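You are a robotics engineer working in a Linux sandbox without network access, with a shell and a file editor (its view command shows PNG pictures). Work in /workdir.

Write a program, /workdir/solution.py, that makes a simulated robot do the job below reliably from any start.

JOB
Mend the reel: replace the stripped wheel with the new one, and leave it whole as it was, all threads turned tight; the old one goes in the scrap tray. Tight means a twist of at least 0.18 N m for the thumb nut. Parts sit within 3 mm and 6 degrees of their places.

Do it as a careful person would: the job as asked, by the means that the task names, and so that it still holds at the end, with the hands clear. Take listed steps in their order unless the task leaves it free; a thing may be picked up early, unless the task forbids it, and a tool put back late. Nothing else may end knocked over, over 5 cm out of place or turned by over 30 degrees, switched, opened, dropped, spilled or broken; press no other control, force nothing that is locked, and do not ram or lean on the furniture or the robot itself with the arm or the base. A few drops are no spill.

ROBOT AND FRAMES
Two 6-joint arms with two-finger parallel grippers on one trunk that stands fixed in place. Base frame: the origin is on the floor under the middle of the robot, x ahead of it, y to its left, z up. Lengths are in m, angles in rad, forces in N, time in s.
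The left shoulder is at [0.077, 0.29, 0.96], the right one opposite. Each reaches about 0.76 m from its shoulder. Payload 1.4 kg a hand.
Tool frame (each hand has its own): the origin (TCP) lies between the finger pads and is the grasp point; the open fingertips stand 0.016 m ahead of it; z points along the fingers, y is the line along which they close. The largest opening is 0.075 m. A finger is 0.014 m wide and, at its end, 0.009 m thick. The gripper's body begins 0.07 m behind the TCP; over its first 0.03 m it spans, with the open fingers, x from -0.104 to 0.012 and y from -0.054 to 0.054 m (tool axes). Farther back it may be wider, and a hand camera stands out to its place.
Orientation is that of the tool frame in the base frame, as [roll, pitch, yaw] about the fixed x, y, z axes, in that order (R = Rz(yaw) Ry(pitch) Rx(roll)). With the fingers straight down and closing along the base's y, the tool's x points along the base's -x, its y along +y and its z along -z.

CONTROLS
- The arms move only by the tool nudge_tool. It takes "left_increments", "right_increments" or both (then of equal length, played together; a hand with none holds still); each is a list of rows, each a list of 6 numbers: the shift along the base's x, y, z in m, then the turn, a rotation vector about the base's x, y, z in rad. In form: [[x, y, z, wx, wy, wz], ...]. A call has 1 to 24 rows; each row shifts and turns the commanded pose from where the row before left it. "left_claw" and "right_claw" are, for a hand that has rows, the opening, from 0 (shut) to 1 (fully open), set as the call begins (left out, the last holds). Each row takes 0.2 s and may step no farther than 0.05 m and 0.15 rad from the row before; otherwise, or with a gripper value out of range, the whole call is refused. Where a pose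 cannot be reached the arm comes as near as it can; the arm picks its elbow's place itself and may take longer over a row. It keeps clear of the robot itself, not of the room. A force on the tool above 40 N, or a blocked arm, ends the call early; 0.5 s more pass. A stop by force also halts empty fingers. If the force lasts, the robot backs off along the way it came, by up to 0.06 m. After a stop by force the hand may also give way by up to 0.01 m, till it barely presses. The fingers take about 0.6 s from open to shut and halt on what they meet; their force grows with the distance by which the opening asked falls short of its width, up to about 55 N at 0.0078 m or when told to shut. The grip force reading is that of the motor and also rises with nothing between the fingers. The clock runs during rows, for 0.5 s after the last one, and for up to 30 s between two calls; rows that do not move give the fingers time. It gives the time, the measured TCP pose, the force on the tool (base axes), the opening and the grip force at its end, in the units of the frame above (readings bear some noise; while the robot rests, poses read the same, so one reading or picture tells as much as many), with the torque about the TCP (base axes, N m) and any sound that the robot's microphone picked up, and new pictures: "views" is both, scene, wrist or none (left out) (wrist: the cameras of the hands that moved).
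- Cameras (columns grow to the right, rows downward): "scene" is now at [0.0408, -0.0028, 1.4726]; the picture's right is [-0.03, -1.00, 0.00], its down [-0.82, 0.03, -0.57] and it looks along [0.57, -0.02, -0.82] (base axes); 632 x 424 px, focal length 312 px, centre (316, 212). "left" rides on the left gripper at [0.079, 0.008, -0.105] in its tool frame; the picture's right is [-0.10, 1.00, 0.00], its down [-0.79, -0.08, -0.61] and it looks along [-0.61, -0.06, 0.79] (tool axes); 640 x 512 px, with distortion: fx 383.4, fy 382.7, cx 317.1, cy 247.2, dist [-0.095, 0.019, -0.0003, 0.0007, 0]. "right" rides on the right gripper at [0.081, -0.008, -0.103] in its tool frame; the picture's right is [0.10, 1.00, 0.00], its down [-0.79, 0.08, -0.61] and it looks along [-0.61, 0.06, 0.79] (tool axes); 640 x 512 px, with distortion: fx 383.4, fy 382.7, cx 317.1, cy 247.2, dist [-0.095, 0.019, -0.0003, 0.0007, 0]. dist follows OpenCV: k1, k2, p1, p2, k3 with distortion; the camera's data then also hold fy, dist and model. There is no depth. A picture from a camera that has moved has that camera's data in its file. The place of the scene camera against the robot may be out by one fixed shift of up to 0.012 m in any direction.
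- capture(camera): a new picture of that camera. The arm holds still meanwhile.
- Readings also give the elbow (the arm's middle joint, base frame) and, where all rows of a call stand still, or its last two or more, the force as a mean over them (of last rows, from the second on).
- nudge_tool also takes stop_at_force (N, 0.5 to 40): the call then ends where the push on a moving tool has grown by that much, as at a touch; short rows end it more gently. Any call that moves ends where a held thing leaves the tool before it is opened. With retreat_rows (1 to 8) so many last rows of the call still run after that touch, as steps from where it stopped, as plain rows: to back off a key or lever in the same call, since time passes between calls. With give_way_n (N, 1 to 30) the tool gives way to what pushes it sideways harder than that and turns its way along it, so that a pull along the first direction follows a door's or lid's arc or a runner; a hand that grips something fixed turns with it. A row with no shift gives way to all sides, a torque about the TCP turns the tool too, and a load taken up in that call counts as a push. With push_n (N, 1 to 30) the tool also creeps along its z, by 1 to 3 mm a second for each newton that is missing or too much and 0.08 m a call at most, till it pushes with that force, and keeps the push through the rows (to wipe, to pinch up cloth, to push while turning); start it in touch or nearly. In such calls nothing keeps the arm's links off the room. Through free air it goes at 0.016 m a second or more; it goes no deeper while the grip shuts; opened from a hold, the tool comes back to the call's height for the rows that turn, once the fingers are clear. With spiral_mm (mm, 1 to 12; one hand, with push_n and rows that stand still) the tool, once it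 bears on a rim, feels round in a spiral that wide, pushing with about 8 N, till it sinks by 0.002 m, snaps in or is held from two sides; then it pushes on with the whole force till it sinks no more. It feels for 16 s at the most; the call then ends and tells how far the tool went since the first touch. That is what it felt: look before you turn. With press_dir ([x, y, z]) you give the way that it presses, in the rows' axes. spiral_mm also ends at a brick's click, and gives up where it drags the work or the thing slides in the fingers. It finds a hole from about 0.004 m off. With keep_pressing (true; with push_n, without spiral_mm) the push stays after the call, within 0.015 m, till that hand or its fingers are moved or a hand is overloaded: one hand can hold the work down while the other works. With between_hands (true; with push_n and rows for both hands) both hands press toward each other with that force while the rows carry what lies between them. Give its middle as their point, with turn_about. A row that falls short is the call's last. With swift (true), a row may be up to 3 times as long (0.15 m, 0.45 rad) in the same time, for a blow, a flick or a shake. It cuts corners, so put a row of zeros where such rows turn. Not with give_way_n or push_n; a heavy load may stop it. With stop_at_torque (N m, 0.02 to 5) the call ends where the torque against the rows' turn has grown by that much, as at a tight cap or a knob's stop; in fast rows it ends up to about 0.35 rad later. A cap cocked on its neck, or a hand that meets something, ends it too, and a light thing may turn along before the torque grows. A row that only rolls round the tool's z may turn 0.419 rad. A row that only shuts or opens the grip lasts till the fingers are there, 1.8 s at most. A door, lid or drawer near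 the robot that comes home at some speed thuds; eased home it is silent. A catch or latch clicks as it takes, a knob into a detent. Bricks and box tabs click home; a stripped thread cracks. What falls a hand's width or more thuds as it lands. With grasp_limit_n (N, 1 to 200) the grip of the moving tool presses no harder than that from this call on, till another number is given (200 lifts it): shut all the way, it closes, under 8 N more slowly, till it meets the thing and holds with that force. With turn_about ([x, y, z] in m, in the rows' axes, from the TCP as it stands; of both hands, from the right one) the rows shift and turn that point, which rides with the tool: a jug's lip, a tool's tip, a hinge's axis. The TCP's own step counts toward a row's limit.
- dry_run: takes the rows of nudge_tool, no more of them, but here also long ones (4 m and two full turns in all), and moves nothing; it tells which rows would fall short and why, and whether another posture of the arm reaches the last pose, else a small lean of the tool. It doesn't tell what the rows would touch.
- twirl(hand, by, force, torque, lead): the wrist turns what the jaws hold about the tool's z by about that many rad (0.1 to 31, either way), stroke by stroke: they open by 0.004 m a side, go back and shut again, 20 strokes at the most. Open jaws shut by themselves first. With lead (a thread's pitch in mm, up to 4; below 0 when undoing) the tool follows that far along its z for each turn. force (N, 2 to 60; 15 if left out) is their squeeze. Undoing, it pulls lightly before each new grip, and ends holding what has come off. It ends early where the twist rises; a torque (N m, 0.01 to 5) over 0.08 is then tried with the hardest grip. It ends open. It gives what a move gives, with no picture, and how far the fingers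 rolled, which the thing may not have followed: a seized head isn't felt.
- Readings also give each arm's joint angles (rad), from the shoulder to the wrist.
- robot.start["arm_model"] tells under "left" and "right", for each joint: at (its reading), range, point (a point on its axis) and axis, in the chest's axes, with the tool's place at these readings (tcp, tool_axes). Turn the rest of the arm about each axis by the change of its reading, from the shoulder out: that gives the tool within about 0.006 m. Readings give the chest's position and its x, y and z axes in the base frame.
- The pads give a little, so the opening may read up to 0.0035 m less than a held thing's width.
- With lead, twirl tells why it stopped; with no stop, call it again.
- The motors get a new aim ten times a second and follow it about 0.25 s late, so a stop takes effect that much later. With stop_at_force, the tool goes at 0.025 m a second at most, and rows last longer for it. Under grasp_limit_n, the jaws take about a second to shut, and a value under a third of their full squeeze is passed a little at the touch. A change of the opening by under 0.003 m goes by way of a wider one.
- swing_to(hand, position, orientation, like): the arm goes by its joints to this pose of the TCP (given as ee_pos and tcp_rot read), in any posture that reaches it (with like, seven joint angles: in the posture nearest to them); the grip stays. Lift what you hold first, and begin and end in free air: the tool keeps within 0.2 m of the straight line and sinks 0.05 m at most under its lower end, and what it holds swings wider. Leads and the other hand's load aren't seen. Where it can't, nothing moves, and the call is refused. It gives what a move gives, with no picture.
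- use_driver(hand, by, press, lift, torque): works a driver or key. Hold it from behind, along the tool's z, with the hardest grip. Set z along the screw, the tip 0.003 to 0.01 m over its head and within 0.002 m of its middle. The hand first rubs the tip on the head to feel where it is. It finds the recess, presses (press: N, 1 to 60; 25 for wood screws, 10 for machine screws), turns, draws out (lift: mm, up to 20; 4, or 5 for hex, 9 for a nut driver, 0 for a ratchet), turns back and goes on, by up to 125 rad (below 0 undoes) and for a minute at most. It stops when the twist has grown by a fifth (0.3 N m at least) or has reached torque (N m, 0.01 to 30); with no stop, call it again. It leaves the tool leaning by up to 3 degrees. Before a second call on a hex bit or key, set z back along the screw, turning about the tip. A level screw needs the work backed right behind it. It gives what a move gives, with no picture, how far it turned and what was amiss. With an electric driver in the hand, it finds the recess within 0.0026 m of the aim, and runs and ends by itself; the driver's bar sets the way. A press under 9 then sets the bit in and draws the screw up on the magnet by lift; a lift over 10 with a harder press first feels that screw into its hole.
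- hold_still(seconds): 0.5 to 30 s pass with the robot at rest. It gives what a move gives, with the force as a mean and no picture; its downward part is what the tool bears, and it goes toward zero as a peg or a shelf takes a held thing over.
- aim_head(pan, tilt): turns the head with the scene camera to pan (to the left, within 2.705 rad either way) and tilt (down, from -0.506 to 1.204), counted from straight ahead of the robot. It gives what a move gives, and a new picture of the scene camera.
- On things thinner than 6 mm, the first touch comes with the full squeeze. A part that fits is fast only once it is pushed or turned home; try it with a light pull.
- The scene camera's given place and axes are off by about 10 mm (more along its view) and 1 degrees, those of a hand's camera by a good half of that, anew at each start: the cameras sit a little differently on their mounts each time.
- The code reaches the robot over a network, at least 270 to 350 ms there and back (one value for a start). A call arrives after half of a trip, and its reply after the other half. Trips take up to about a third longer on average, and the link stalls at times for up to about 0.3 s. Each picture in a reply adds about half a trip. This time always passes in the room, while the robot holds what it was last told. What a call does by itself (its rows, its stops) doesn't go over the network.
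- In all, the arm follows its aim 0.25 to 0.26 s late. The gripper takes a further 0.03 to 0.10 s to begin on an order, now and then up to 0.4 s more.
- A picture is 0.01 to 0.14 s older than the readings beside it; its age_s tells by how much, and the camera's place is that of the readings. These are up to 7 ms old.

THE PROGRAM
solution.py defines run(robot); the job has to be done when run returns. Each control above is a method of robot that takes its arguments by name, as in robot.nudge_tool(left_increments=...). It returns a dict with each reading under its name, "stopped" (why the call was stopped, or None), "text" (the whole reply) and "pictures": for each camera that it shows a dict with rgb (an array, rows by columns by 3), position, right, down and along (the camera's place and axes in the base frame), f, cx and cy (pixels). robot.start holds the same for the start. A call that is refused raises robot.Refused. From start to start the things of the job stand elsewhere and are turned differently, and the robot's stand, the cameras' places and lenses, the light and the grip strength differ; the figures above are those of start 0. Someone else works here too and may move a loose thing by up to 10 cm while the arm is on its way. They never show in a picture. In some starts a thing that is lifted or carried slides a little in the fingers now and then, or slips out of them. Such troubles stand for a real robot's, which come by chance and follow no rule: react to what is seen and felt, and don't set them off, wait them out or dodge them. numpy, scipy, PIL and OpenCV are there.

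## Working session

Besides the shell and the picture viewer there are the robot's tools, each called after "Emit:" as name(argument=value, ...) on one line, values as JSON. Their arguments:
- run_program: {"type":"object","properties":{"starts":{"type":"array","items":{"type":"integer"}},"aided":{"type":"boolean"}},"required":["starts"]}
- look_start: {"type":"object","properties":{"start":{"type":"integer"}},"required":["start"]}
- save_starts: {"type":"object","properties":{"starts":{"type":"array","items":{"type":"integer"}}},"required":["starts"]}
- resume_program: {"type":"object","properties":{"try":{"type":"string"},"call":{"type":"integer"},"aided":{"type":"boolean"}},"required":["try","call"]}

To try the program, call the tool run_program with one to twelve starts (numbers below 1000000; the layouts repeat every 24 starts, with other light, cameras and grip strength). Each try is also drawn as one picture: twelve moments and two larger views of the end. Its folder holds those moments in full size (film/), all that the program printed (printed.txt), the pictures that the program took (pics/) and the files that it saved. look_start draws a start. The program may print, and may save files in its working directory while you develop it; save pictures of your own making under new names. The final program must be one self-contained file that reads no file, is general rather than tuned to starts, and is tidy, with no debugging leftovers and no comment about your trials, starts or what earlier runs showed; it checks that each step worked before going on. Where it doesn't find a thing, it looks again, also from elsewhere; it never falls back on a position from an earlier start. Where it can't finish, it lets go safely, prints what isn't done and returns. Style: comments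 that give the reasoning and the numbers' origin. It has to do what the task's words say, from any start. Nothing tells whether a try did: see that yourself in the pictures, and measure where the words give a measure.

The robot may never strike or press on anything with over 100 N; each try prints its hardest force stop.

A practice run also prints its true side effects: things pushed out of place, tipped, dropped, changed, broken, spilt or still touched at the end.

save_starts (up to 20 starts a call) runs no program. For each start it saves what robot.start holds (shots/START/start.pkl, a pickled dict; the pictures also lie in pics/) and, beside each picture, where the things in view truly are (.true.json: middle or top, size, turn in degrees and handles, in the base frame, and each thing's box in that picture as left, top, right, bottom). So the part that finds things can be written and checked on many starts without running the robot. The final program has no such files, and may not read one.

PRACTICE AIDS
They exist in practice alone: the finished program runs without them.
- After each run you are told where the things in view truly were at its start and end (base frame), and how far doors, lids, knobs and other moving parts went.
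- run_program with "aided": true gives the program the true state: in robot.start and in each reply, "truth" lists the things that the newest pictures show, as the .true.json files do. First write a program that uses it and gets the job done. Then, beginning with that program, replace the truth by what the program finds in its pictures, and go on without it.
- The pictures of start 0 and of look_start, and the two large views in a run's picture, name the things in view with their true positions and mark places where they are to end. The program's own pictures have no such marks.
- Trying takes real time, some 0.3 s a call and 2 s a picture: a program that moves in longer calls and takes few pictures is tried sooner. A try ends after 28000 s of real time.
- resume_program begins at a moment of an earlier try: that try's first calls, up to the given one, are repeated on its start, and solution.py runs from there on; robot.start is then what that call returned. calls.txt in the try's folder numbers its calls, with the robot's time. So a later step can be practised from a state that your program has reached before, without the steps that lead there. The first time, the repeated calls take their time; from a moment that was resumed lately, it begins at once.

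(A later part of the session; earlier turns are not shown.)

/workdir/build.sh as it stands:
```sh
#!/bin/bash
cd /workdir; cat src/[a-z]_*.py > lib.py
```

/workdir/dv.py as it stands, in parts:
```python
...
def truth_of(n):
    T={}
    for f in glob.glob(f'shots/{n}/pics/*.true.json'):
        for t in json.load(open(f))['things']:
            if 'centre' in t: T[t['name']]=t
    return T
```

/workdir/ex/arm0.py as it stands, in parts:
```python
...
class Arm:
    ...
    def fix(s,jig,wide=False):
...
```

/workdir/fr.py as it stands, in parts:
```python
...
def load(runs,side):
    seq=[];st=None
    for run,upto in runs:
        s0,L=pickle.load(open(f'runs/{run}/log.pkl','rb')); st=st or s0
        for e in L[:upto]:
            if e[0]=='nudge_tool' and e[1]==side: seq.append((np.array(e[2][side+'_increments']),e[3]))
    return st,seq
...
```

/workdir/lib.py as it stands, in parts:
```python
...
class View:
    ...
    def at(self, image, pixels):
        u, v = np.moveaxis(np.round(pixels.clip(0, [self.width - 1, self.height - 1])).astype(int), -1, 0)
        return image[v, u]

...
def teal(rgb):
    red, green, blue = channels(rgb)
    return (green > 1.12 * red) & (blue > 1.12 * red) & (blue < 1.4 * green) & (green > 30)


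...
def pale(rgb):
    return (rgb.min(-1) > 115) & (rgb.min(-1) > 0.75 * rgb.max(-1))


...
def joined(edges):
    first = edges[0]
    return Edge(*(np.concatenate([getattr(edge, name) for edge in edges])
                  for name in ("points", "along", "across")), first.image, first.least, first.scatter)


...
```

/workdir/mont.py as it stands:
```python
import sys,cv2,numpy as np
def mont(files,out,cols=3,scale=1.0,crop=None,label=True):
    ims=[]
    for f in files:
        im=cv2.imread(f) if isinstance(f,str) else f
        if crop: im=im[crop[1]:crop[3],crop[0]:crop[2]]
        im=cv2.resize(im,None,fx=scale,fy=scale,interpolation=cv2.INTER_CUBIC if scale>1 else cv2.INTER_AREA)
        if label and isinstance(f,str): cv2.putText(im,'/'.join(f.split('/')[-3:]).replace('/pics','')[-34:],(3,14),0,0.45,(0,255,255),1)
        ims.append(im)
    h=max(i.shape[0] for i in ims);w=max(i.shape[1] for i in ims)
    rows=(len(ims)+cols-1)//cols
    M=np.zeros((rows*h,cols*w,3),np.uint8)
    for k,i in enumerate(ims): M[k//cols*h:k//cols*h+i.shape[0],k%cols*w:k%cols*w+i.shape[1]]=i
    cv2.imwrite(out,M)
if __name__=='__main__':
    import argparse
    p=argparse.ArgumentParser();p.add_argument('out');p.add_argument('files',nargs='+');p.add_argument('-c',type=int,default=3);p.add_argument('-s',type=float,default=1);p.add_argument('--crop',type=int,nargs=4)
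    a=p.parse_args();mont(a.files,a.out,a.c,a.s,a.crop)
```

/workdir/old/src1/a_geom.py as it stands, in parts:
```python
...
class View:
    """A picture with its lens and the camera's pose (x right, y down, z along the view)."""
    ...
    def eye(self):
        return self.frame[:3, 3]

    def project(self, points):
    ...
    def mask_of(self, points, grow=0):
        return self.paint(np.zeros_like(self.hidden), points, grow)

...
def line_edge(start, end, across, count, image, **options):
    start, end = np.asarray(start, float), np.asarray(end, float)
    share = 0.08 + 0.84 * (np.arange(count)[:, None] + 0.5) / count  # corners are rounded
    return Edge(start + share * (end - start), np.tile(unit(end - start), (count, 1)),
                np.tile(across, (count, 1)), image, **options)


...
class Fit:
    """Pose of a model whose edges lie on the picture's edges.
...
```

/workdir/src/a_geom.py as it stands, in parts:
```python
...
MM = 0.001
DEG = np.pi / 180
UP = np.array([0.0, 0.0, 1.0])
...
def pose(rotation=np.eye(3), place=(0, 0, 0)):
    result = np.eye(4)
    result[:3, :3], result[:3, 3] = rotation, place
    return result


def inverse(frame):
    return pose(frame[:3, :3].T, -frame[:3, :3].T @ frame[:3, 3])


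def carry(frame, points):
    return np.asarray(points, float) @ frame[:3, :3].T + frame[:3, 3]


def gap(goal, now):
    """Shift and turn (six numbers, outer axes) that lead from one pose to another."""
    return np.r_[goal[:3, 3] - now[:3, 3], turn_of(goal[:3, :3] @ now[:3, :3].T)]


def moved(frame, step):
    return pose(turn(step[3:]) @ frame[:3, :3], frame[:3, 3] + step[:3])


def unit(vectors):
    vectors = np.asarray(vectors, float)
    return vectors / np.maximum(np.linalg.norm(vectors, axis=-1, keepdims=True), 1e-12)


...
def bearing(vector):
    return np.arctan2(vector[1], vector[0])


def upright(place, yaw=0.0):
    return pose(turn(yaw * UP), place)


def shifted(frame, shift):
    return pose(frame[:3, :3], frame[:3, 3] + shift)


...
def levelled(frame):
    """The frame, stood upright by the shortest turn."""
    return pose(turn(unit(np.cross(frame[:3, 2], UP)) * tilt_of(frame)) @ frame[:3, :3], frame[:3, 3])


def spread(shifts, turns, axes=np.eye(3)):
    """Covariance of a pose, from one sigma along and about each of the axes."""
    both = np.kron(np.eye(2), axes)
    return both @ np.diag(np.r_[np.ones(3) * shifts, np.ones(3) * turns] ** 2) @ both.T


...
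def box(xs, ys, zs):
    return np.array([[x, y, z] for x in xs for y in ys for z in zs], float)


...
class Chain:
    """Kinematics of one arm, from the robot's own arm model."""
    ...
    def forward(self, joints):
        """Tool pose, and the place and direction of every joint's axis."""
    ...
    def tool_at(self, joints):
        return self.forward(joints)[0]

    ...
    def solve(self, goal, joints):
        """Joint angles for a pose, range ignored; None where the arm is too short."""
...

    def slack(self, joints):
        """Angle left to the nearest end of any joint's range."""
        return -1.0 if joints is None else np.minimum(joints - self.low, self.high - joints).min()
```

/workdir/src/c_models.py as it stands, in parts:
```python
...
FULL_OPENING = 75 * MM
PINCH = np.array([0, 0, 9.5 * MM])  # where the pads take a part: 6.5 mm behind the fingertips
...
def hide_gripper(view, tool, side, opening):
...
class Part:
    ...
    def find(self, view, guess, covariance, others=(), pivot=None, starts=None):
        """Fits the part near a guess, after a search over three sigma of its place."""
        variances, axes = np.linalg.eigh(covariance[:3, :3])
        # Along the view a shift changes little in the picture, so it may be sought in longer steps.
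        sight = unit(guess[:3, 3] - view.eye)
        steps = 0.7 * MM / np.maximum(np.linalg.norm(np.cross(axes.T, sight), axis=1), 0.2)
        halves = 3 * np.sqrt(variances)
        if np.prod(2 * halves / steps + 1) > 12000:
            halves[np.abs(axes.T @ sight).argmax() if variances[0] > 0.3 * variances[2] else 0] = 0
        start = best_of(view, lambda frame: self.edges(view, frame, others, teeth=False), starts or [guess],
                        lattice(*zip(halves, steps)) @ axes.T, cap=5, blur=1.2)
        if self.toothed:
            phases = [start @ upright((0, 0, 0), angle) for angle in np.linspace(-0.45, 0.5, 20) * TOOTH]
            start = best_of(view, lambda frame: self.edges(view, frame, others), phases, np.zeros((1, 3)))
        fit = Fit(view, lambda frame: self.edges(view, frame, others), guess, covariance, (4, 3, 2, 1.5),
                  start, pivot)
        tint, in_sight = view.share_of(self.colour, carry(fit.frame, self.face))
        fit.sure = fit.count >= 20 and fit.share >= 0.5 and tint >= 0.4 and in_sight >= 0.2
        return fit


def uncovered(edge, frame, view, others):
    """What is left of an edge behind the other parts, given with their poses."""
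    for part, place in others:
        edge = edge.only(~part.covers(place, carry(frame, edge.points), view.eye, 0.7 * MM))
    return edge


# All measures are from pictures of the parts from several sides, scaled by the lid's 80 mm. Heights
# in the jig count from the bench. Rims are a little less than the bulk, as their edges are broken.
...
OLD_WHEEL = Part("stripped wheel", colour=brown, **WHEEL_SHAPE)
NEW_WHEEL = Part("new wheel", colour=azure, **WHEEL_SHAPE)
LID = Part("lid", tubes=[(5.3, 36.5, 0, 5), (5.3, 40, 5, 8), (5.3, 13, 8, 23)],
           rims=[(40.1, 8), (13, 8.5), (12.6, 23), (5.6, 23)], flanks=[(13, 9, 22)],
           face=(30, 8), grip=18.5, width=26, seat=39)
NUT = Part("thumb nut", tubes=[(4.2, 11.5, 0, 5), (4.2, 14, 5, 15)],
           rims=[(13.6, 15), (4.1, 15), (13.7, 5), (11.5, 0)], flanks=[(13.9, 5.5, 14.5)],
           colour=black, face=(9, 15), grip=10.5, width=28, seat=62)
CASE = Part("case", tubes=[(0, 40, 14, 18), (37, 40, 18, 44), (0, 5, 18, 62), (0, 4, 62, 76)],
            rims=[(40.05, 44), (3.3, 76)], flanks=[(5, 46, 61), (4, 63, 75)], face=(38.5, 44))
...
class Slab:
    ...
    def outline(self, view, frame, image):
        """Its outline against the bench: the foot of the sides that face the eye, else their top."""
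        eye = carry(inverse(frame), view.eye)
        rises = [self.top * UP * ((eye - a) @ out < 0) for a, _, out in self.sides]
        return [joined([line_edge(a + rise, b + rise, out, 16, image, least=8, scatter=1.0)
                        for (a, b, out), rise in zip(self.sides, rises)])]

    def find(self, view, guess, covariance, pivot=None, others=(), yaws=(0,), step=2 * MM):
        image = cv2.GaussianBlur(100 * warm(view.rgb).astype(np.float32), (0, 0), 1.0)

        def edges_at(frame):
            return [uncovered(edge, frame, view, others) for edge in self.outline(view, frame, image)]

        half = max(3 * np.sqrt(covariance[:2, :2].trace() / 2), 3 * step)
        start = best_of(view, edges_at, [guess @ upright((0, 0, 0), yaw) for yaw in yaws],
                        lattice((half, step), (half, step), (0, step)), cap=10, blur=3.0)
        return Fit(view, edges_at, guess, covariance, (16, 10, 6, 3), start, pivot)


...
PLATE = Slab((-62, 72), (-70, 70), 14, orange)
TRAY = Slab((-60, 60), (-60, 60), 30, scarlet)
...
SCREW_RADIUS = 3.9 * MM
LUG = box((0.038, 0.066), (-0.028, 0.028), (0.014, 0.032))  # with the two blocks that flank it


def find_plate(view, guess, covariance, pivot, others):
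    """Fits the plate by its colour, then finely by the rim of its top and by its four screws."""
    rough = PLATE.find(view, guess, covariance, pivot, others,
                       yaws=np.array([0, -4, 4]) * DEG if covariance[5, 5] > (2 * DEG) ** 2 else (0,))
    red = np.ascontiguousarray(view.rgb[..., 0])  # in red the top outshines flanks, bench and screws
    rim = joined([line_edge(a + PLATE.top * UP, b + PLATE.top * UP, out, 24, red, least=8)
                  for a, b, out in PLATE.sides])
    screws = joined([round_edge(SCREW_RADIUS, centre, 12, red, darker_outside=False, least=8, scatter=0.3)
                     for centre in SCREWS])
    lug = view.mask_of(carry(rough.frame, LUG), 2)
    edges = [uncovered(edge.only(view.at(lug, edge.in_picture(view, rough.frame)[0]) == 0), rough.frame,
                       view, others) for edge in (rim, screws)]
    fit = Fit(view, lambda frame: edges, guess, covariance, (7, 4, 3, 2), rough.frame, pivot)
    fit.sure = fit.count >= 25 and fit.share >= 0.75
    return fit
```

View /workdir/v/a.png

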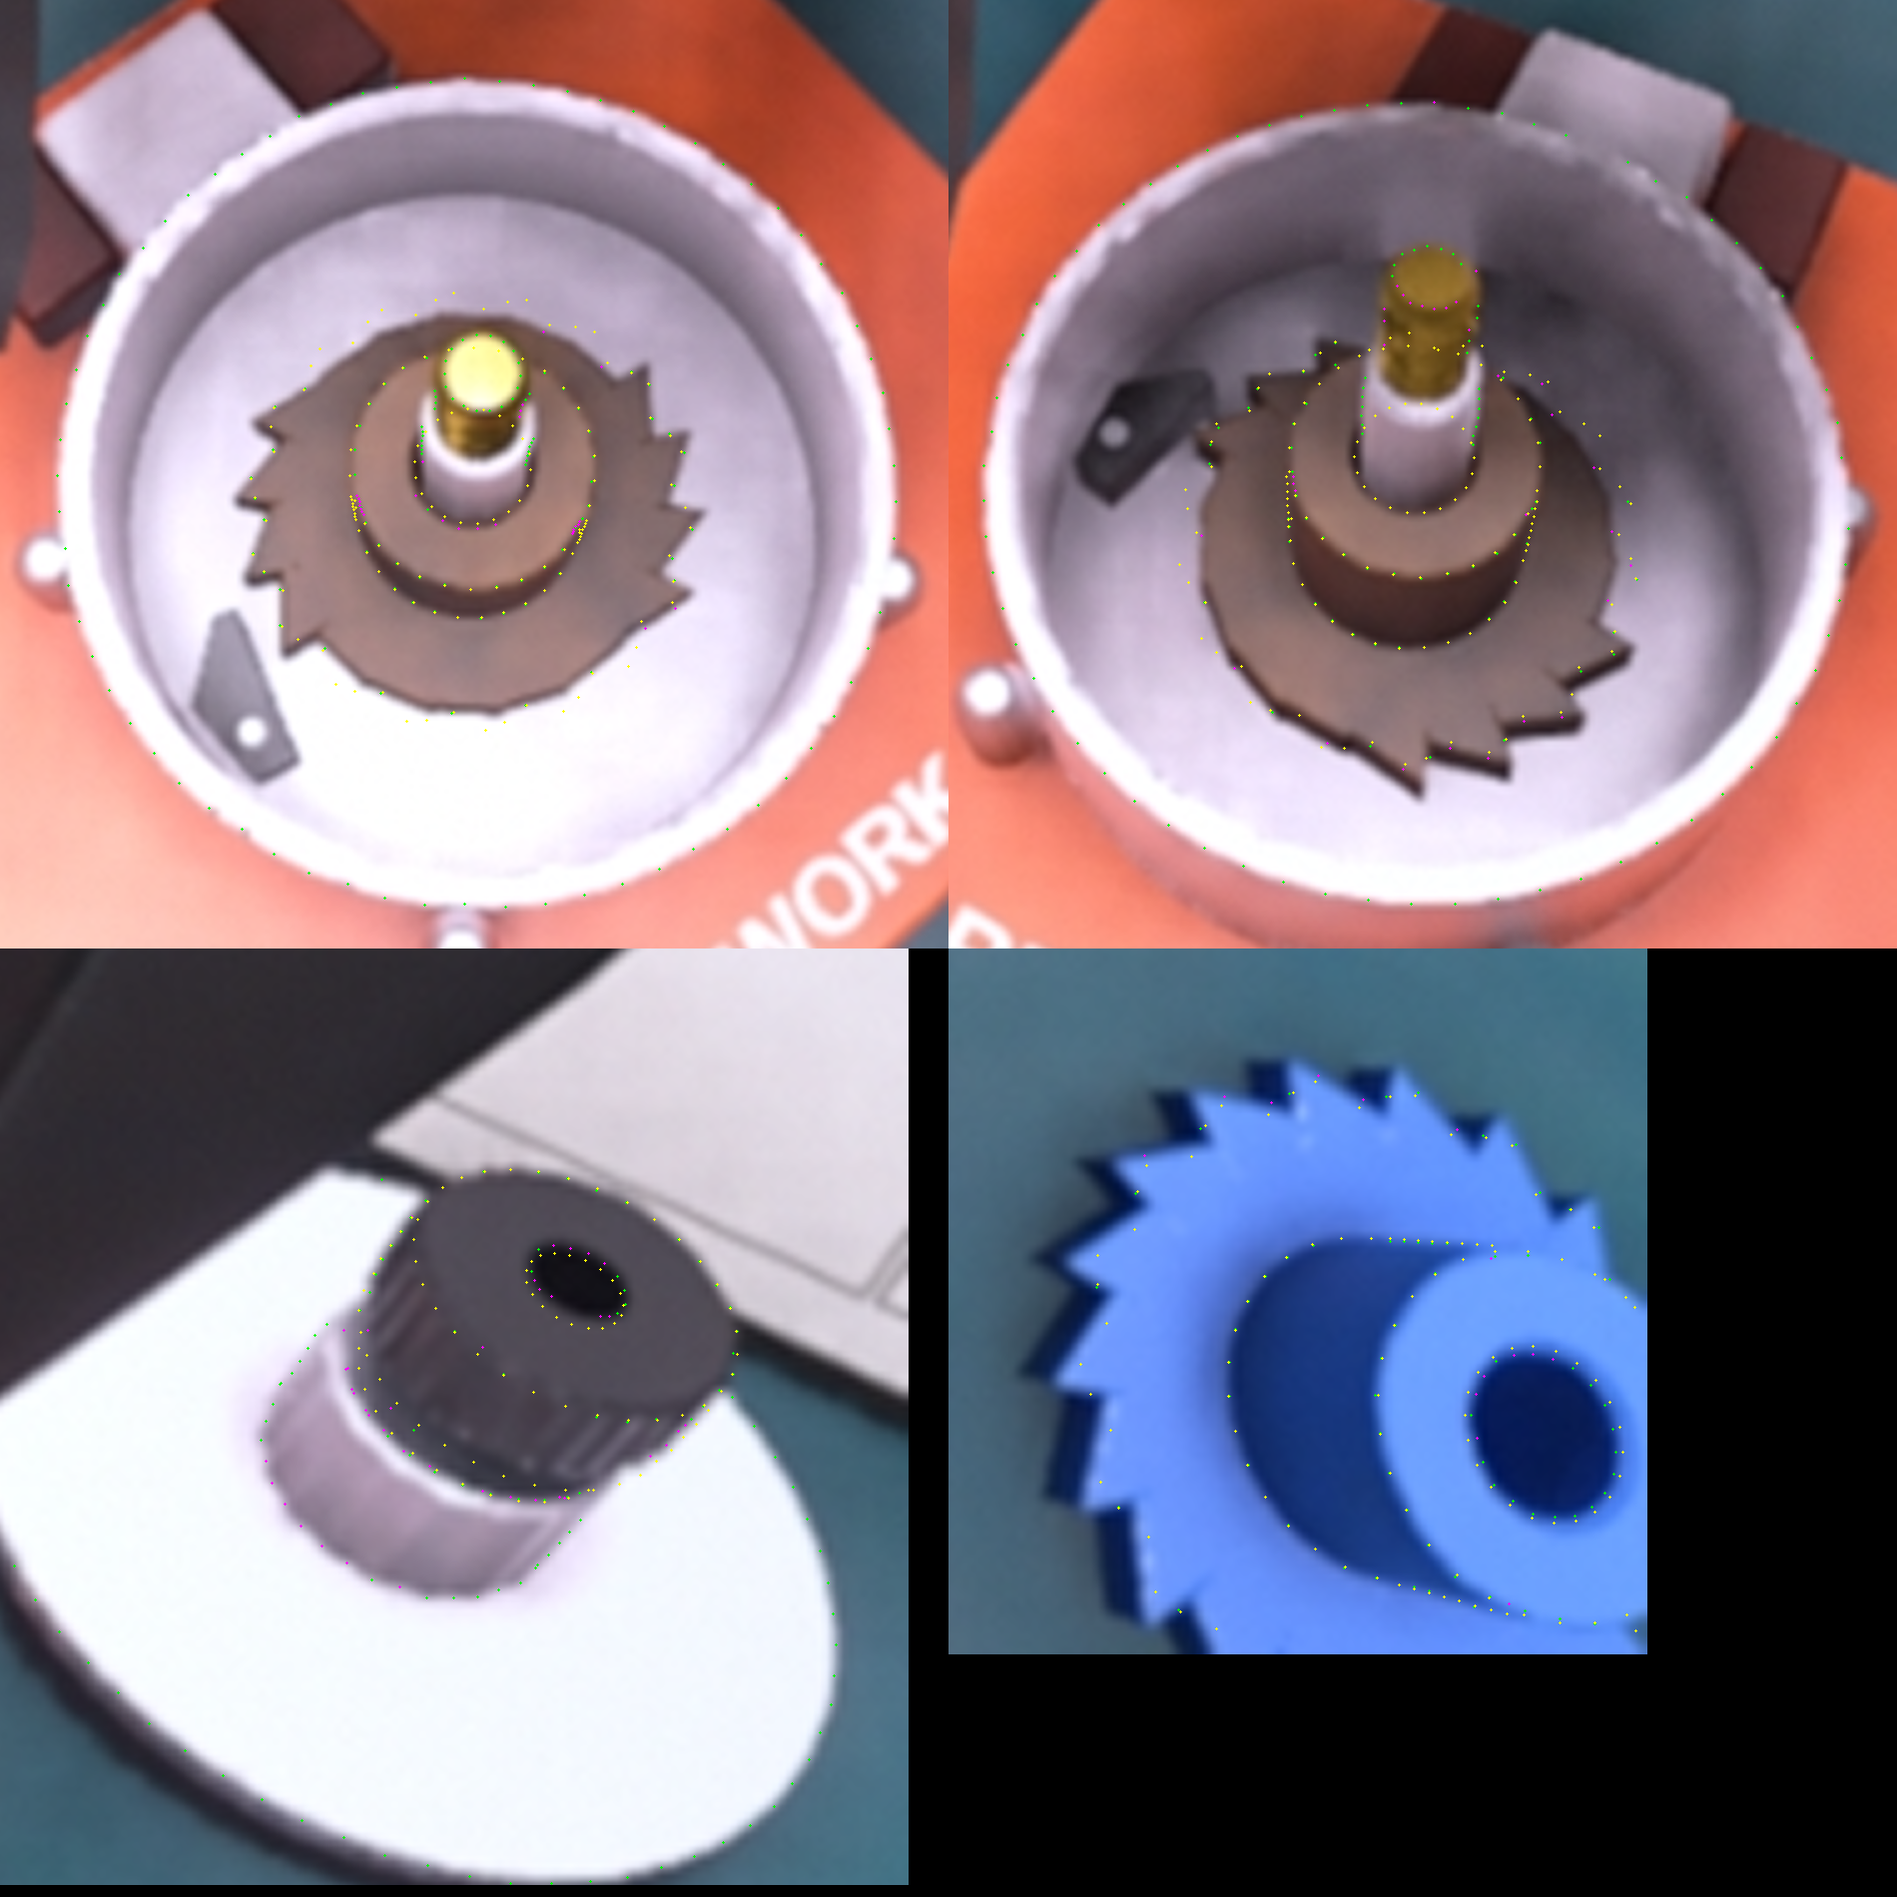

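```bash
cd /workdir; python - <<'E'
s=open('src/c_models.py').read()
s=s.replace('''        def edges_at(frame):
            return [uncovered(edge, frame, view, others) for edge in self.outline(view, frame, image)]

        half = max(3 * np.sqrt(covariance[:2, :2].trace() / 2), 3 * step)
''','''        def edges_at(frame):
            return [uncovered(self.outline(view, frame, image), frame, view, taken_along(others, guess, frame))]

        lever = 0 if pivot is None else np.linalg.norm(pivot - guess[:3, 3])
        half = 2.5 * (np.sqrt(covariance[:3, :3].trace() / 2) + lever * np.sqrt(covariance[3:, 3:].trace() / 3))
        half = np.clip(half, 3 * step, 25 * step)
''')
s=s.replace('''        return [joined([line_edge(a + rise, b + rise, out, 16, image, least=8, scatter=1.0)
                        for (a, b, out), rise in zip(self.sides, rises)])]
''','''        return joined([line_edge(a + rise, b + rise, out, 16, image, least=8, scatter=1.0)
                       for (a, b, out), rise in zip(self.sides, rises)])
''')
s=s.replace('''# All measures are from pictures''','''def taken_along(others, old, new):
    return [(part, new @ inverse(old) @ place) for part, place in others]


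# All measures are from pictures''')
s=s.replace('''                       view, others) for edge in (rim, screws)]''','''                       view, taken_along(others, guess, rough.frame)) for edge in (rim, screws)]''')
s=s.replace("fit.share >= 0.5 and tint","fit.share >= 0.45 and tint")
open('src/c_models.py','w').write(s)
E
cat > src/d_arm.py <<'E'
# ------------------------------------------------------------------------------ one arm

class Trouble(Exception):
    """A step did not go as it should; the message says what was seen."""


class Misreading:
    """How far the tool truly is from where the motors read it, learnt from pictures of the plate.

    A Gaussian process: zero errors and sag of the joints and a shift of the whole scene hold
    everywhere, a smaller share only in like postures, and backlash only until a joint moves again.
    """

    ZERO = np.array([0.6, 0.8, 0.8, 2.0, 2.0, 2.5]) * DEG
    SAG = np.array([0, 1.2, 1.2, 2.0, 0, 0]) * DEG  # per metre of lever
    LOCAL = np.array([0.08, 0.1, 0.12, 0.25, 0.25, 0.3]) * DEG
    BACKLASH = np.array([0.15, 0.05, 0.06, 0.12, 0.17, 0.2]) * DEG

    def __init__(self, chain):
        self.chain, self.fixes = chain, []
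        self.kernel, self.weights = None, None

    def features(self, joints, travel):
        tool, points, _ = self.chain.forward(joints)
        jacobian = self.chain.jacobian(joints)[1]
        levers = np.linalg.norm((tool[:3, 3] - points)[:, :2], axis=1)
        scene = np.c_[12 * MM * np.eye(6)[:, :3], np.r_[np.cross(UP, tool[:3, 3] - [0.45, 0, 0]), UP] * DEG]
        seat = np.kron(np.diag([1 * MM, 0.4 * DEG]), tool[:3, :3])
        return np.c_[jacobian * self.ZERO, jacobian * self.SAG * levers, scene, seat], jacobian, joints, travel

    def likeness(self, one, other):
        near = np.exp(-0.5 * (((one[2] - other[2]) / [0.4, 0.3, 0.3, 0.4, 0.4, 0.9]) ** 2).sum())
        unmoved = np.exp(-np.abs(one[3] - other[3]) / 0.02)
        return one[0] @ other[0].T + (one[1] * (near * self.LOCAL ** 2 + unmoved * self.BACKLASH ** 2)) @ other[1].T

    def learn(self, joints, travel, error, covariance):
        # A new fix replaces an older one from much the same posture, so that the list stays short.
        older = [fix for fix in self.fixes[:-2] if np.abs(fix[0][2] - joints).max() > 0.03]
        self.fixes = older[-20:] + self.fixes[-2:] + [(self.features(joints, travel), error, covariance)]
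        self.kernel = np.block([[self.likeness(one[0], other[0]) + (one[2] if one is other else 0)
                                 for other in self.fixes] for one in self.fixes])
        self.weights = np.linalg.solve(self.kernel, np.concatenate([fix[1] for fix in self.fixes]))

    def expected(self, joints, travel):
        here = self.features(joints, travel)
        return np.hstack([self.likeness(here, fix[0]) for fix in self.fixes]) @ self.weights if self.fixes \
            else np.zeros(6)

    def doubt(self, joints, travel):
        here = self.features(joints, travel)
        if not self.fixes:
            return self.likeness(here, here)
        cross = np.hstack([self.likeness(here, fix[0]) for fix in self.fixes])
        return self.likeness(here, here) - cross @ np.linalg.solve(self.kernel, cross.T)


def line(start, goal, step, least=2):
    """Poses on the straight way to a goal, a row apart. The last rows slow down."""
    way = gap(goal, start)
    count = int(max(np.ceil(np.linalg.norm(way[:3]) / step), np.ceil(np.linalg.norm(way[3:]) / 0.1), least))
    shares = np.r_[np.arange(1, count), count - 0.35, count] / count
    return [moved(start, share * way) for share in shares]


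class Arm:
    """Moves the true tool, not the read one, and makes up for the friction in the joints.

    A joint starts to move only when its command leads it by some play, which is its friction over its
    stiffness. So every path is worked out in the joints, with the play added in the way each one runs.
    """

    def __init__(self, robot, side):
        self.robot, self.side = robot, side
        self.chain = Chain(robot.start, side)
        self.shoulder = self.chain.points[0]
        self.misreading = Misreading(self.chain)
        self.play = np.array([4, 11, 7.5, 4, 4, 6]) * 1e-3  # typical, in rad; refined as the arm works
        self.lead, self.travel = np.zeros(6), np.zeros(6)
        self.joints, self.seat, self.opening, self.twist, self.tool = None, None, FULL_OPENING, 0.0, None
        self.note(robot.start)

    def note(self, reply):
        """Takes in the readings. The tool's pose has more digits than the angles and sharpens them."""
        joints = np.array(reply[self.side + "_joint angles"])[self.chain.used]
        tool, jacobian = self.chain.jacobian(joints)
        read = pose(Rotation.from_euler("xyz", reply[self.side + "_tcp_rot"]).as_matrix(), reply[self.side + "_ee_pos"])
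        weights = 1 / np.r_[[1e-4] * 3, [6e-4] * 3]
        joints = joints + np.linalg.lstsq(np.r_[jacobian * weights[:, None], np.eye(6) / 7e-4],
                                          np.r_[gap(read, tool) * weights, np.zeros(6)], rcond=None)[0]
        if self.joints is not None:
            self.travel = self.travel + np.maximum(np.abs(joints - self.joints) - 5e-4, 0)
        self.joints = joints
        self.opening, self.twist = reply[self.side + "_width"], reply[self.side + "_ft_torque"][2]
        self.tool = moved(self.chain.tool_at(joints), self.misreading.expected(joints, self.travel))

    @property
    def pinch(self):
        return carry(self.tool, PINCH)

    @property
    def doubt(self):
        return self.misreading.doubt(self.joints, self.travel)

    def correct(self, true_tool, covariance):
        read = self.chain.tool_at(self.joints)
        self.misreading.learn(self.joints, self.travel, gap(true_tool, read), covariance)
        self.tool = moved(read, self.misreading.expected(self.joints, self.travel))

    def joints_for(self, goal, joints, rounds=2):
        for _ in range(rounds):
            error = self.misreading.expected(joints, self.travel + np.abs(joints - self.joints))
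            joints = self.chain.solve(moved(goal, -error), joints)
            if joints is None:
                break
        return joints

    def reaches(self, goal):
        """Whether a pose is within reach, with 12 mm and some angle in every joint to spare."""
        outward = unit(goal[:3, 3] - self.shoulder)
        guess = np.array([bearing(outward), 0.6, 1.4, 0.6, np.pi / 2, 0])
        joints = self.joints_for(shifted(goal, 12 * MM * outward), self.chain.facing(guess, goal))
        return self.chain.slack(joints) > 0.07

    def send(self, rows, opening=None, **options):
        aim = self.chain.tool_at(self.joints + self.lead)
        options[self.side + "_increments"] = [[float(value) for value in row] for row in rows]
        if opening is not None:
            options[self.side + "_claw"] = float(opening / FULL_OPENING)
        reply = self.robot.nudge_tool(**options)
        self.note(reply)
        for row in rows:
            aim = moved(aim, row)
        commanded = None if reply["stopped"] else self.chain.solve(aim, self.joints)
        self.lead = np.zeros(6) if commanded is None else commanded - self.joints
        return reply

    def follow(self, poses, free=True, **options):
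        """Runs through poses; gives why the robot stopped on the way, if it did.

        After a move in free air, a lead beyond the play can only be drift of the command and is
        forgotten. In touch with something it is a force, and the next move takes it back.
        """
        start, first_lead = self.joints, self.lead
        joints, anchor, lead = start, start, self.lead.clip(-self.play, self.play)
        aim, rows = self.chain.tool_at(start + self.lead), []
        for goal in poses:
            joints = self.joints_for(goal, joints)
            if self.chain.slack(joints) < 0:
                raise Trouble(f"the {self.side} arm cannot reach {goal[:3, 3].round(3)}")
            runs = np.abs(joints - anchor) > 5e-4
            lead = np.where(runs, np.sign(joints - anchor) * self.play, lead)
            anchor = np.where(runs, joints, anchor)
            row = gap(self.chain.tool_at(anchor + lead), aim)
            parts = int(max(np.linalg.norm(row[:3]) / 0.048, np.linalg.norm(row[3:]) / 0.148)) + 1
            rows += [row / parts] * parts
            aim = moved(aim, row)
        rows.append(np.zeros(6))
        for first in range(0, len(rows), 24):
            stopped = self.send(rows[first:first + 24], **options)["stopped"]
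            if stopped:
                return stopped
        if free:
            if np.abs(anchor - start).max() < 0.1:  # on a short way, a shortfall on turning back is play
                turned_back = np.abs(lead - first_lead) > 1.5 * self.play
                shortfall = (np.sign(lead) * (anchor - self.joints)).clip(-4e-3, 4e-3)
                self.play = (self.play + 0.2 * shortfall * turned_back).clip(1e-3, 0.03)
            self.forget_drift()
        return None

    def forget_drift(self):
        self.lead = self.lead.clip(-self.play, self.play)

    def run(self, poses, **options):
        stopped = self.follow(poses, **options)
        if stopped:
            raise Trouble(f"the {self.side} arm was stopped: {stopped}")

    def go(self, goal, step=20 * MM):
        self.run(line(self.tool, goal, step))

    def miss(self, goal):
        """How far the pinch is from where it is at goal, a degree of turn counting as 0.7 mm."""
        return max(np.linalg.norm(carry(goal, PINCH) - self.pinch),
                   np.linalg.norm(gap(goal, self.tool)[3:]) * 0.7 * MM / DEG)

    def settle(self, goal, within=0.7 * MM, tries=5):
        for _ in range(tries):
            if self.miss(goal) < within:
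                break
            self.go(goal, 6 * MM)

    def lower(self, goal, step=3 * MM, beyond=2.5 * MM):
        """Feels its way straight down to a pose and a little beyond; gives the height left above it.

        The arm gives by about 1.5 mm for each newton, so a step that is held up presses gently.
        """
        height, stalls = self.tool[2, 3] - goal[2, 3], 0
        for _ in range(60):
            if height < -beyond or stalls == 2:
                break
            stride = step if height > 2 * step and not stalls else 3 * MM + 2 * MM * stalls
            self.run(line(self.tool, shifted(goal, (height - stride) * UP), 3 * MM), free=False)
            sunk, height = height - (self.tool[2, 3] - goal[2, 3]), self.tool[2, 3] - goal[2, 3]
            stalls = stalls + 1 if sunk < 0.25 * stride else 0
            if sunk > 0.7 * stride:
                self.forget_drift()
        return height

    def rise(self, height, step=8 * MM):
        """Goes straight up in steps, each of which takes back what the one before strayed."""
        start = self.tool
        for share in np.linspace(0, 1, int(np.ceil(height / step)) + 1)[1:]:
            self.run(line(self.tool, shifted(start, share * height * UP), 4 * MM))

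    def relax(self):
        """Takes the command back to where the joints are, so that the hand does not jump on opening."""
        excess = gap(self.chain.tool_at(self.joints + self.lead.clip(-0.5 * self.play, 0.5 * self.play)),
                     self.chain.tool_at(self.joints + self.lead))
        parts = int(max(np.linalg.norm(excess[:3]) / 0.01, np.linalg.norm(excess[3:]) / 0.05)) + 1
        self.send([excess / parts] * parts + [np.zeros(6)])

    def open(self, opening):
        self.send([np.zeros(6)] * 3, opening)

    def shut(self, force):
        self.send([np.zeros(6)] * 4, 0.0, grasp_limit_n=force)

    def holds(self, part):
        """The pads give, so a held part reads up to 3.5 mm under its width."""
        return part.width - 5 * MM < self.opening < part.width + 2.5 * MM

    def look(self):
        view = View(self.robot.capture(camera=self.side)["pictures"][self.side], self.tool @ self.seat)
        hide_gripper(view, self.tool, self.side, self.opening)
        return view


E
cat > src/e_bench.py <<'E'
# ------------------------------------------------------------------------------ the bench from above

CELL = 3 * MM
MAP_X, MAP_Y = np.arange(0.1, 1.0, CELL), np.arange(-0.7, 0.7, CELL)
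LOOSE_HEIGHT = 30 * MM  # no loose thing of the job is taller than the tray


def largest(mask):
    _, labels, sizes, _ = cv2.connectedComponentsWithStats(mask.astype(np.uint8))
    return labels == 1 + sizes[1:, cv2.CC_STAT_AREA].argmax() if len(sizes) > 1 else mask


def filled_hull(mask):
    hull = np.zeros(mask.shape, np.uint8)
    if mask.any():
        cv2.fillConvexPoly(hull, cv2.convexHull(cv2.findNonZero(mask.astype(np.uint8))), 1)
    return hull > 0


def depth_in(mask):
    return cv2.distanceTransform(mask.astype(np.uint8), cv2.DIST_L2, 5) * CELL


def mean_over_ring(mask, inner, outer):
    offsets = np.arange(-int(outer / CELL), int(outer / CELL) + 1) * CELL
    radii = np.hypot(*np.meshgrid(offsets, offsets))
    ring = ((radii >= inner) & (radii <= outer)).astype(np.float32)
    return cv2.filter2D(mask.astype(np.float32), -1, ring / ring.sum(), borderType=cv2.BORDER_CONSTANT)


class Survey:
    """The head camera's picture, laid out on the bench's plane at the height level."""

    def __init__(self, picture, level):
        self.view, self.level = View(picture), level
        self.places = np.stack(np.meshgrid(MAP_X, MAP_Y, [level], indexing="ij"), -1)[:, :, 0]
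        self.pixels = self.view.project(self.places)
        self.rgb = cv2.remap(self.view.rgb, self.pixels.astype(np.float32), None, cv2.INTER_LINEAR)
        mat = ndimage.binary_opening(teal(self.rgb), iterations=2)
        self.bench = filled_hull(largest(mat))
        self.free = ndimage.binary_closing(mat) & self.bench
        # The leaflet is the largest pale thing on the bench, and its drawings look like the parts.
        paper = largest(ndimage.binary_closing(pale(self.rgb), iterations=2) & (depth_in(self.bench) > 10 * MM))
        self.leaflet = filled_hull(paper) if paper.sum() * CELL ** 2 > 0.015 else np.zeros_like(paper)
        self.heights = None

    def spot(self, colour, radius, height, avoid=()):
        """The middle of the likeliest patch of a colour, about radius wide and lying at height."""
        patch = colour(self.rgb) & self.bench
        for place, reach in avoid:
            patch &= np.linalg.norm((self.places - place)[..., :2], axis=-1) > reach
        filled = mean_over_ring(patch, 0, 0.85 * radius)
        apart = mean_over_ring(self.free, 1.4 * radius + 10 * MM, 1.4 * radius + 22 * MM)
        alone = 1 - mean_over_ring(patch, 1.4 * radius + 10 * MM, 1.4 * radius + 22 * MM)
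        score = (filled > 0.3) * filled * alone * (0.3 + apart) * np.where(self.leaflet, 0.3, 1)
        if score.max() < 0.08:
            return None
        peak = self.places[np.unravel_index(score.argmax(), score.shape)]
        middle = self.places[patch & (np.linalg.norm(self.places - peak, axis=-1) < 1.5 * radius)].mean(0)
        # What is raised is seen against a place farther from the camera.
        return middle + (self.view.eye - middle) * [1, 1, 0] * height / (self.view.eye[2] - self.level)

    def find_part(self, part, avoid=()):
        return self.spot(part.colour, part.radius, 0.45 * part.top, avoid)

    def find_slab(self, slab, give=0.5 * MM):
        middle = self.spot(slab.colour, 65 * MM, slab.top / 2)
        if middle is None:
            return None
        guess = upright(middle)
        fit = slab.find(self.view, guess, spread([12 * MM, 12 * MM, give], [1e-3, 1e-3, 1.0]),
                        yaws=np.arange(-45, 45, 6) * DEG, step=3 * MM, reaches=(4, 3, 2))
        return fit.frame if fit.share > 0.6 else None

    def find_jig(self):
        """The plate's pose. Its size in the picture tells the bench's height, the lug's dark blocks its yaw."""
        square = self.find_slab(PLATE, give=30 * MM)
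        if square is None:
            return None
        middle = [PLATE.xs.mean(), 0, 0]
        turns = [square @ upright(middle, yaw) @ upright(np.negative(middle)) for yaw in np.arange(4) * np.pi / 2]
        guess = min(turns, key=lambda frame: self.view.at(self.view.rgb, self.view.project(carry(frame, BLOCKS)))[:, 0].mean())
        red = np.ascontiguousarray(self.view.rgb[..., 0])
        rim = uncovered(PLATE.rim(red), guess, self.view, [(CASE, guess)])
        fit = Fit(self.view, lambda frame: [rim], guess, spread([10 * MM, 10 * MM, 20 * MM], [1e-4, 1e-4, 0.1]), (3, 2, 2))
        return levelled(fit.frame) if fit.share > 0.6 else None

    def shadow(self, points, grow=1):
        """The cells that a body with these corners hides."""
        return self.view.at(self.view.mask_of(points, grow), self.pixels) > 0

    def build_heights(self, jig, without=()):
        """How tall things may be over each cell. without lists bodies (corners) that do not count."""
        heights = np.where(self.bench & ~self.free, LOOSE_HEIGHT, 0.0)
        for points in [*without, carry(jig, PLATE.hull), carry(jig, CASE.hull)]:
            heights[self.shadow(points)] = 0
        local = carry(inverse(jig), self.places)[..., :2]
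        radii = np.linalg.norm(local, axis=-1)
        for cells, top in ([((local > body.min(0)[:2]) & (local < body.max(0)[:2])).all(-1), body[:, 2].max()]
                           for body in (PLATE.hull, LUG)):
            heights[cells] = top
        heights[radii < LID.radius + CELL] = LID.seat + 8 * MM
        heights[radii < NUT.radius + CELL] = NUT.seat + NUT.top
        # The leaflet leans back from its foot; a slope of 2 is steeper than it stands.
        behind = self.leaflet | ~self.bench & ndimage.binary_dilation(self.leaflet, iterations=40)
        ramp = ndimage.maximum_filter(2 * depth_in(ndimage.binary_closing(behind, iterations=5)) * self.leaflet, 7)
        self.heights = np.maximum(heights, ramp)

    def cells(self, points):
        index = np.round((points[..., :2] - [MAP_X[0], MAP_Y[0]]) / CELL).astype(int)
        return tuple(np.moveaxis(index.clip(0, np.array(self.free.shape) - 1), -1, 0))

    def headroom(self, points):
        """How far the lowest of the points is above what stands on the bench there."""
        return (points[:, 2] - self.level - self.heights[self.cells(points)]).min()

    def free_places(self, radius, near):
        """Places with room for a part and the fingers round it, the handiest first."""
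        room = depth_in(self.free)[::4, ::4]
        places = self.places[::4, ::4]
        cost = np.linalg.norm(places - near, axis=-1) - 1.5 * np.minimum(room, radius + 45 * MM)
        roomy = room > radius + 24 * MM
        return places[roomy][cost[roomy].argsort()]


E
python - <<'E'
s=open('/workdir/src/c_models.py').read()
s=s.replace('''    def find(self, view, guess, covariance, pivot=None, others=(), yaws=(0,), step=2 * MM):''','''    def rim(self, image):
        return joined([line_edge(a + self.top * UP, b + self.top * UP, out, 24, image, least=8)
                       for a, b, out in self.sides])

    def find(self, view, guess, covariance, pivot=None, others=(), yaws=(0,), step=2 * MM, reaches=(16, 10, 6, 3)):''')
s=s.replace("covariance, (16, 10, 6, 3), start, pivot)","covariance, reaches, start, pivot)")
s=s.replace("cap=10, blur=3.0)","cap=10, blur=0.2 * reaches[0])")
s=s.replace('''    rim = joined([line_edge(a + PLATE.top * UP, b + PLATE.top * UP, out, 24, red, least=8)
                  for a, b, out in PLATE.sides])
''','')
s=s.replace("for edge in (rim, screws)]","for edge in (PLATE.rim(red), screws)]")
s=s.replace('''# with the two blocks that flank it
''','''# with the two blocks that flank it
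BLOCKS = box((0.050, 0.054, 0.058), (-0.022, -0.019, 0.019, 0.022), (0.026,))
''')
open('/workdir/src/c_models.py','w').write(s)
s=open('/workdir/src/a_geom.py').read()
s=s.replace('''    def slack(self, joints):''','''    def facing(self, joints, goal):
        """The same joints, with the last one rolled so that the tool faces much as it does at goal."""
        tool, _, axes = self.forward(joints)
        return joints + np.eye(6)[5] * (gap(goal, tool)[3:] @ axes[5])

    def slack(self, joints):''')
open('/workdir/src/a_geom.py','w').write(s)
E
sh build.sh; cat > t5.py <<'E'
from dv import *
ims=[]
for d in sorted(glob.glob('runs/014_start*')):
    st,L=pickle.load(open(d+'/log.pkl','rb')); r=L[2][3]; T=truth_of(int(d.split('start')[1]))
    T.update({t['name']:t for t in r['truth'] if 'centre' in t})
    t=time.time()
    S=Survey(r['pictures']['scene'],0.75); jig=S.find_jig()
    if jig is None: print(d,'no jig'); continue
    S=Survey(r['pictures']['scene'],jig[2,3]); tray=S.find_slab(TRAY); w=S.find_part(NEW_WHEEL); S.build_heights(jig)
    post=np.r_[T['reel lid']['centre'][:2],0.74]; off=jig[:3,3]-post
    e=lambda p,k:(p[:2]-off[:2]-T[k]['centre'][:2])*1000 if k in T and p is not None else None
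    print(d[-7:],round(time.time()-t,1),'jig',off*1000,round(bearing(jig[:3,0])/DEG,1),'tray',e(tray[:3,3],'scrap tray'),round(bearing(tray[:3,0])/DEG,1),'wheel',e(w,'new wheel'),'nut',S.find_part(NUT),'lid',S.find_part(LID),'old',S.find_part(OLD_WHEEL))
    im=S.rgb.copy(); im[S.free]*=0.6; im[...,0]+=S.heights*600
    for p in S.free_places(LID.radius,jig[:3,3])[:5]: im[S.cells(p)]=255
    ims.append(im.clip(0,255).astype(np.uint8)[::-1,::-1,::-1][30:280,90:430].copy())
mont(ims,'v/a.png',4,1.4)
ch=Chain(st,'right'); print(ch.points,ch.axes,ch.zero,ch.tool)
E
python t5.py
```

```text
_start0 1.1 jig [-3.22 -3.8  -2.83] 0.5 tray [-0.93  1.38] 1.6 wheel [-3.65  1.69] nut [0.54 0.2  0.74] lid [0.51 0.03 0.74] old [ 0.44 -0.03  0.74]
start11 0.9 jig [ 9.99 14.29 16.66] -45.0 tray None -47.2 wheel [-4.37  1.81] nut [ 0.42 -0.51  0.76] lid [ 0.47 -0.03  0.76] old [0.45 0.05 0.76]
start12 1.1 jig [-2.    0.02 20.31] -0.2 tray [ 1.88 -0.85] -0.5 wheel [-2.82  1.  ] nut [0.54 0.13 0.76] lid [ 0.51 -0.07  0.76] old [ 0.55 -0.01  0.76]
start15 1.0 jig [-23.17  13.14 -14.67] -0.4 tray [ 2.23 -0.27] -2.3 wheel [-5.77  3.59] nut [ 0.35 -0.51  0.73] lid [ 0.39 -0.16  0.73] old [ 0.34 -0.15  0.73]
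start17 0.9 jig [ 0.01  9.72 19.57] 0.1 tray [ 3.64 -0.44] -0.4 wheel [-2.27  0.14] nut [0.54 0.08 0.76] lid [ 0.51 -0.12  0.76] old [ 0.46 -0.11  0.76]
_start2 1.1 jig [-5.85 -6.98  4.09] 0.0 tray [-0.87 -0.68] 1.0 wheel [-4.57  0.37] nut [0.54 0.24 0.74] lid [0.51 0.02 0.74] old [0.45 0.02 0.74]
start20 1.1 jig [-1.83 -2.26 -3.95] 0.6 tray [-0.86  2.21] 1.4 wheel [-7.23  0.12] nut [ 0.42 -0.02  0.74] lid [0.51 0.03 0.74] old [0.46 0.03 0.74]
start21 1.1 jig [26.94 12.83 11.5 ] 0.4 tray [ 1.76 -1.36] 1.9 wheel [-2.42  2.96] nut [ 0.43 -0.5   0.75] lid [ 0.54 -0.16  0.75] old [ 0.89 -0.46  0.75]
_start4 1.0 jig [ -4.55 -14.02  -8.26] -0.1 tray [-1.47 -1.52] -1.2 wheel [-4.89  4.82] nut [ 0.39 -0.55  0.73] lid [ 0.51 -0.19  0.73] old [ 0.53 -0.2   0.73]
_start7 0.9 jig [ 6.15 13.49 18.97] 0.4 tray [15.64  0.51] -1.1 wheel [-3.18  4.57] nut [0.55 0.1  0.76] lid [ 0.52 -0.11  0.76] old [ 0.55 -0.05  0.76]
_start8 1.0 jig [ -0.4   -9.72 -11.82] 0.5 tray [-3.47 -0.49] 1.4 wheel [-1.79  1.62] nut [ 0.4  -0.55  0.73] lid [ 0.41 -0.19  0.73] old [ 0.4  -0.55  0.73]
_start9 1.1 jig [ 7.59 -0.6  11.1 ] 1.0 tray [-3.49 -0.26] 0.0 wheel [-2.84 -1.04] nut [ 0.43 -0.12  0.75] lid [ 0.52 -0.07  0.75] old [ 0.54 -0.07  0.75]
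[[ 0.06 -0.3   0.92]
 [ 0.08 -0.29  0.96]
 [ 0.09 -0.29  1.22]
 [ 0.32 -0.18  1.25]
 [ 0.36 -0.17  1.17]
 [ 0.32 -0.18  1.14]] [[ 0.    0.    1.  ]
 [-0.4   0.92  0.  ]
 [-0.4   0.92  0.  ]
 [-0.4   0.92  0.  ]
 [-0.92 -0.4  -0.  ]
 [-0.    0.01 -1.  ]] [0.42 0.06 1.66 1.41 1.56 0.42] [[-1.   -0.   -0.    0.28]
 [-0.    1.    0.01 -0.18]
 [ 0.    0.01 -1.    1.01]
 [ 0.    0.    0.    1.  ]]
```

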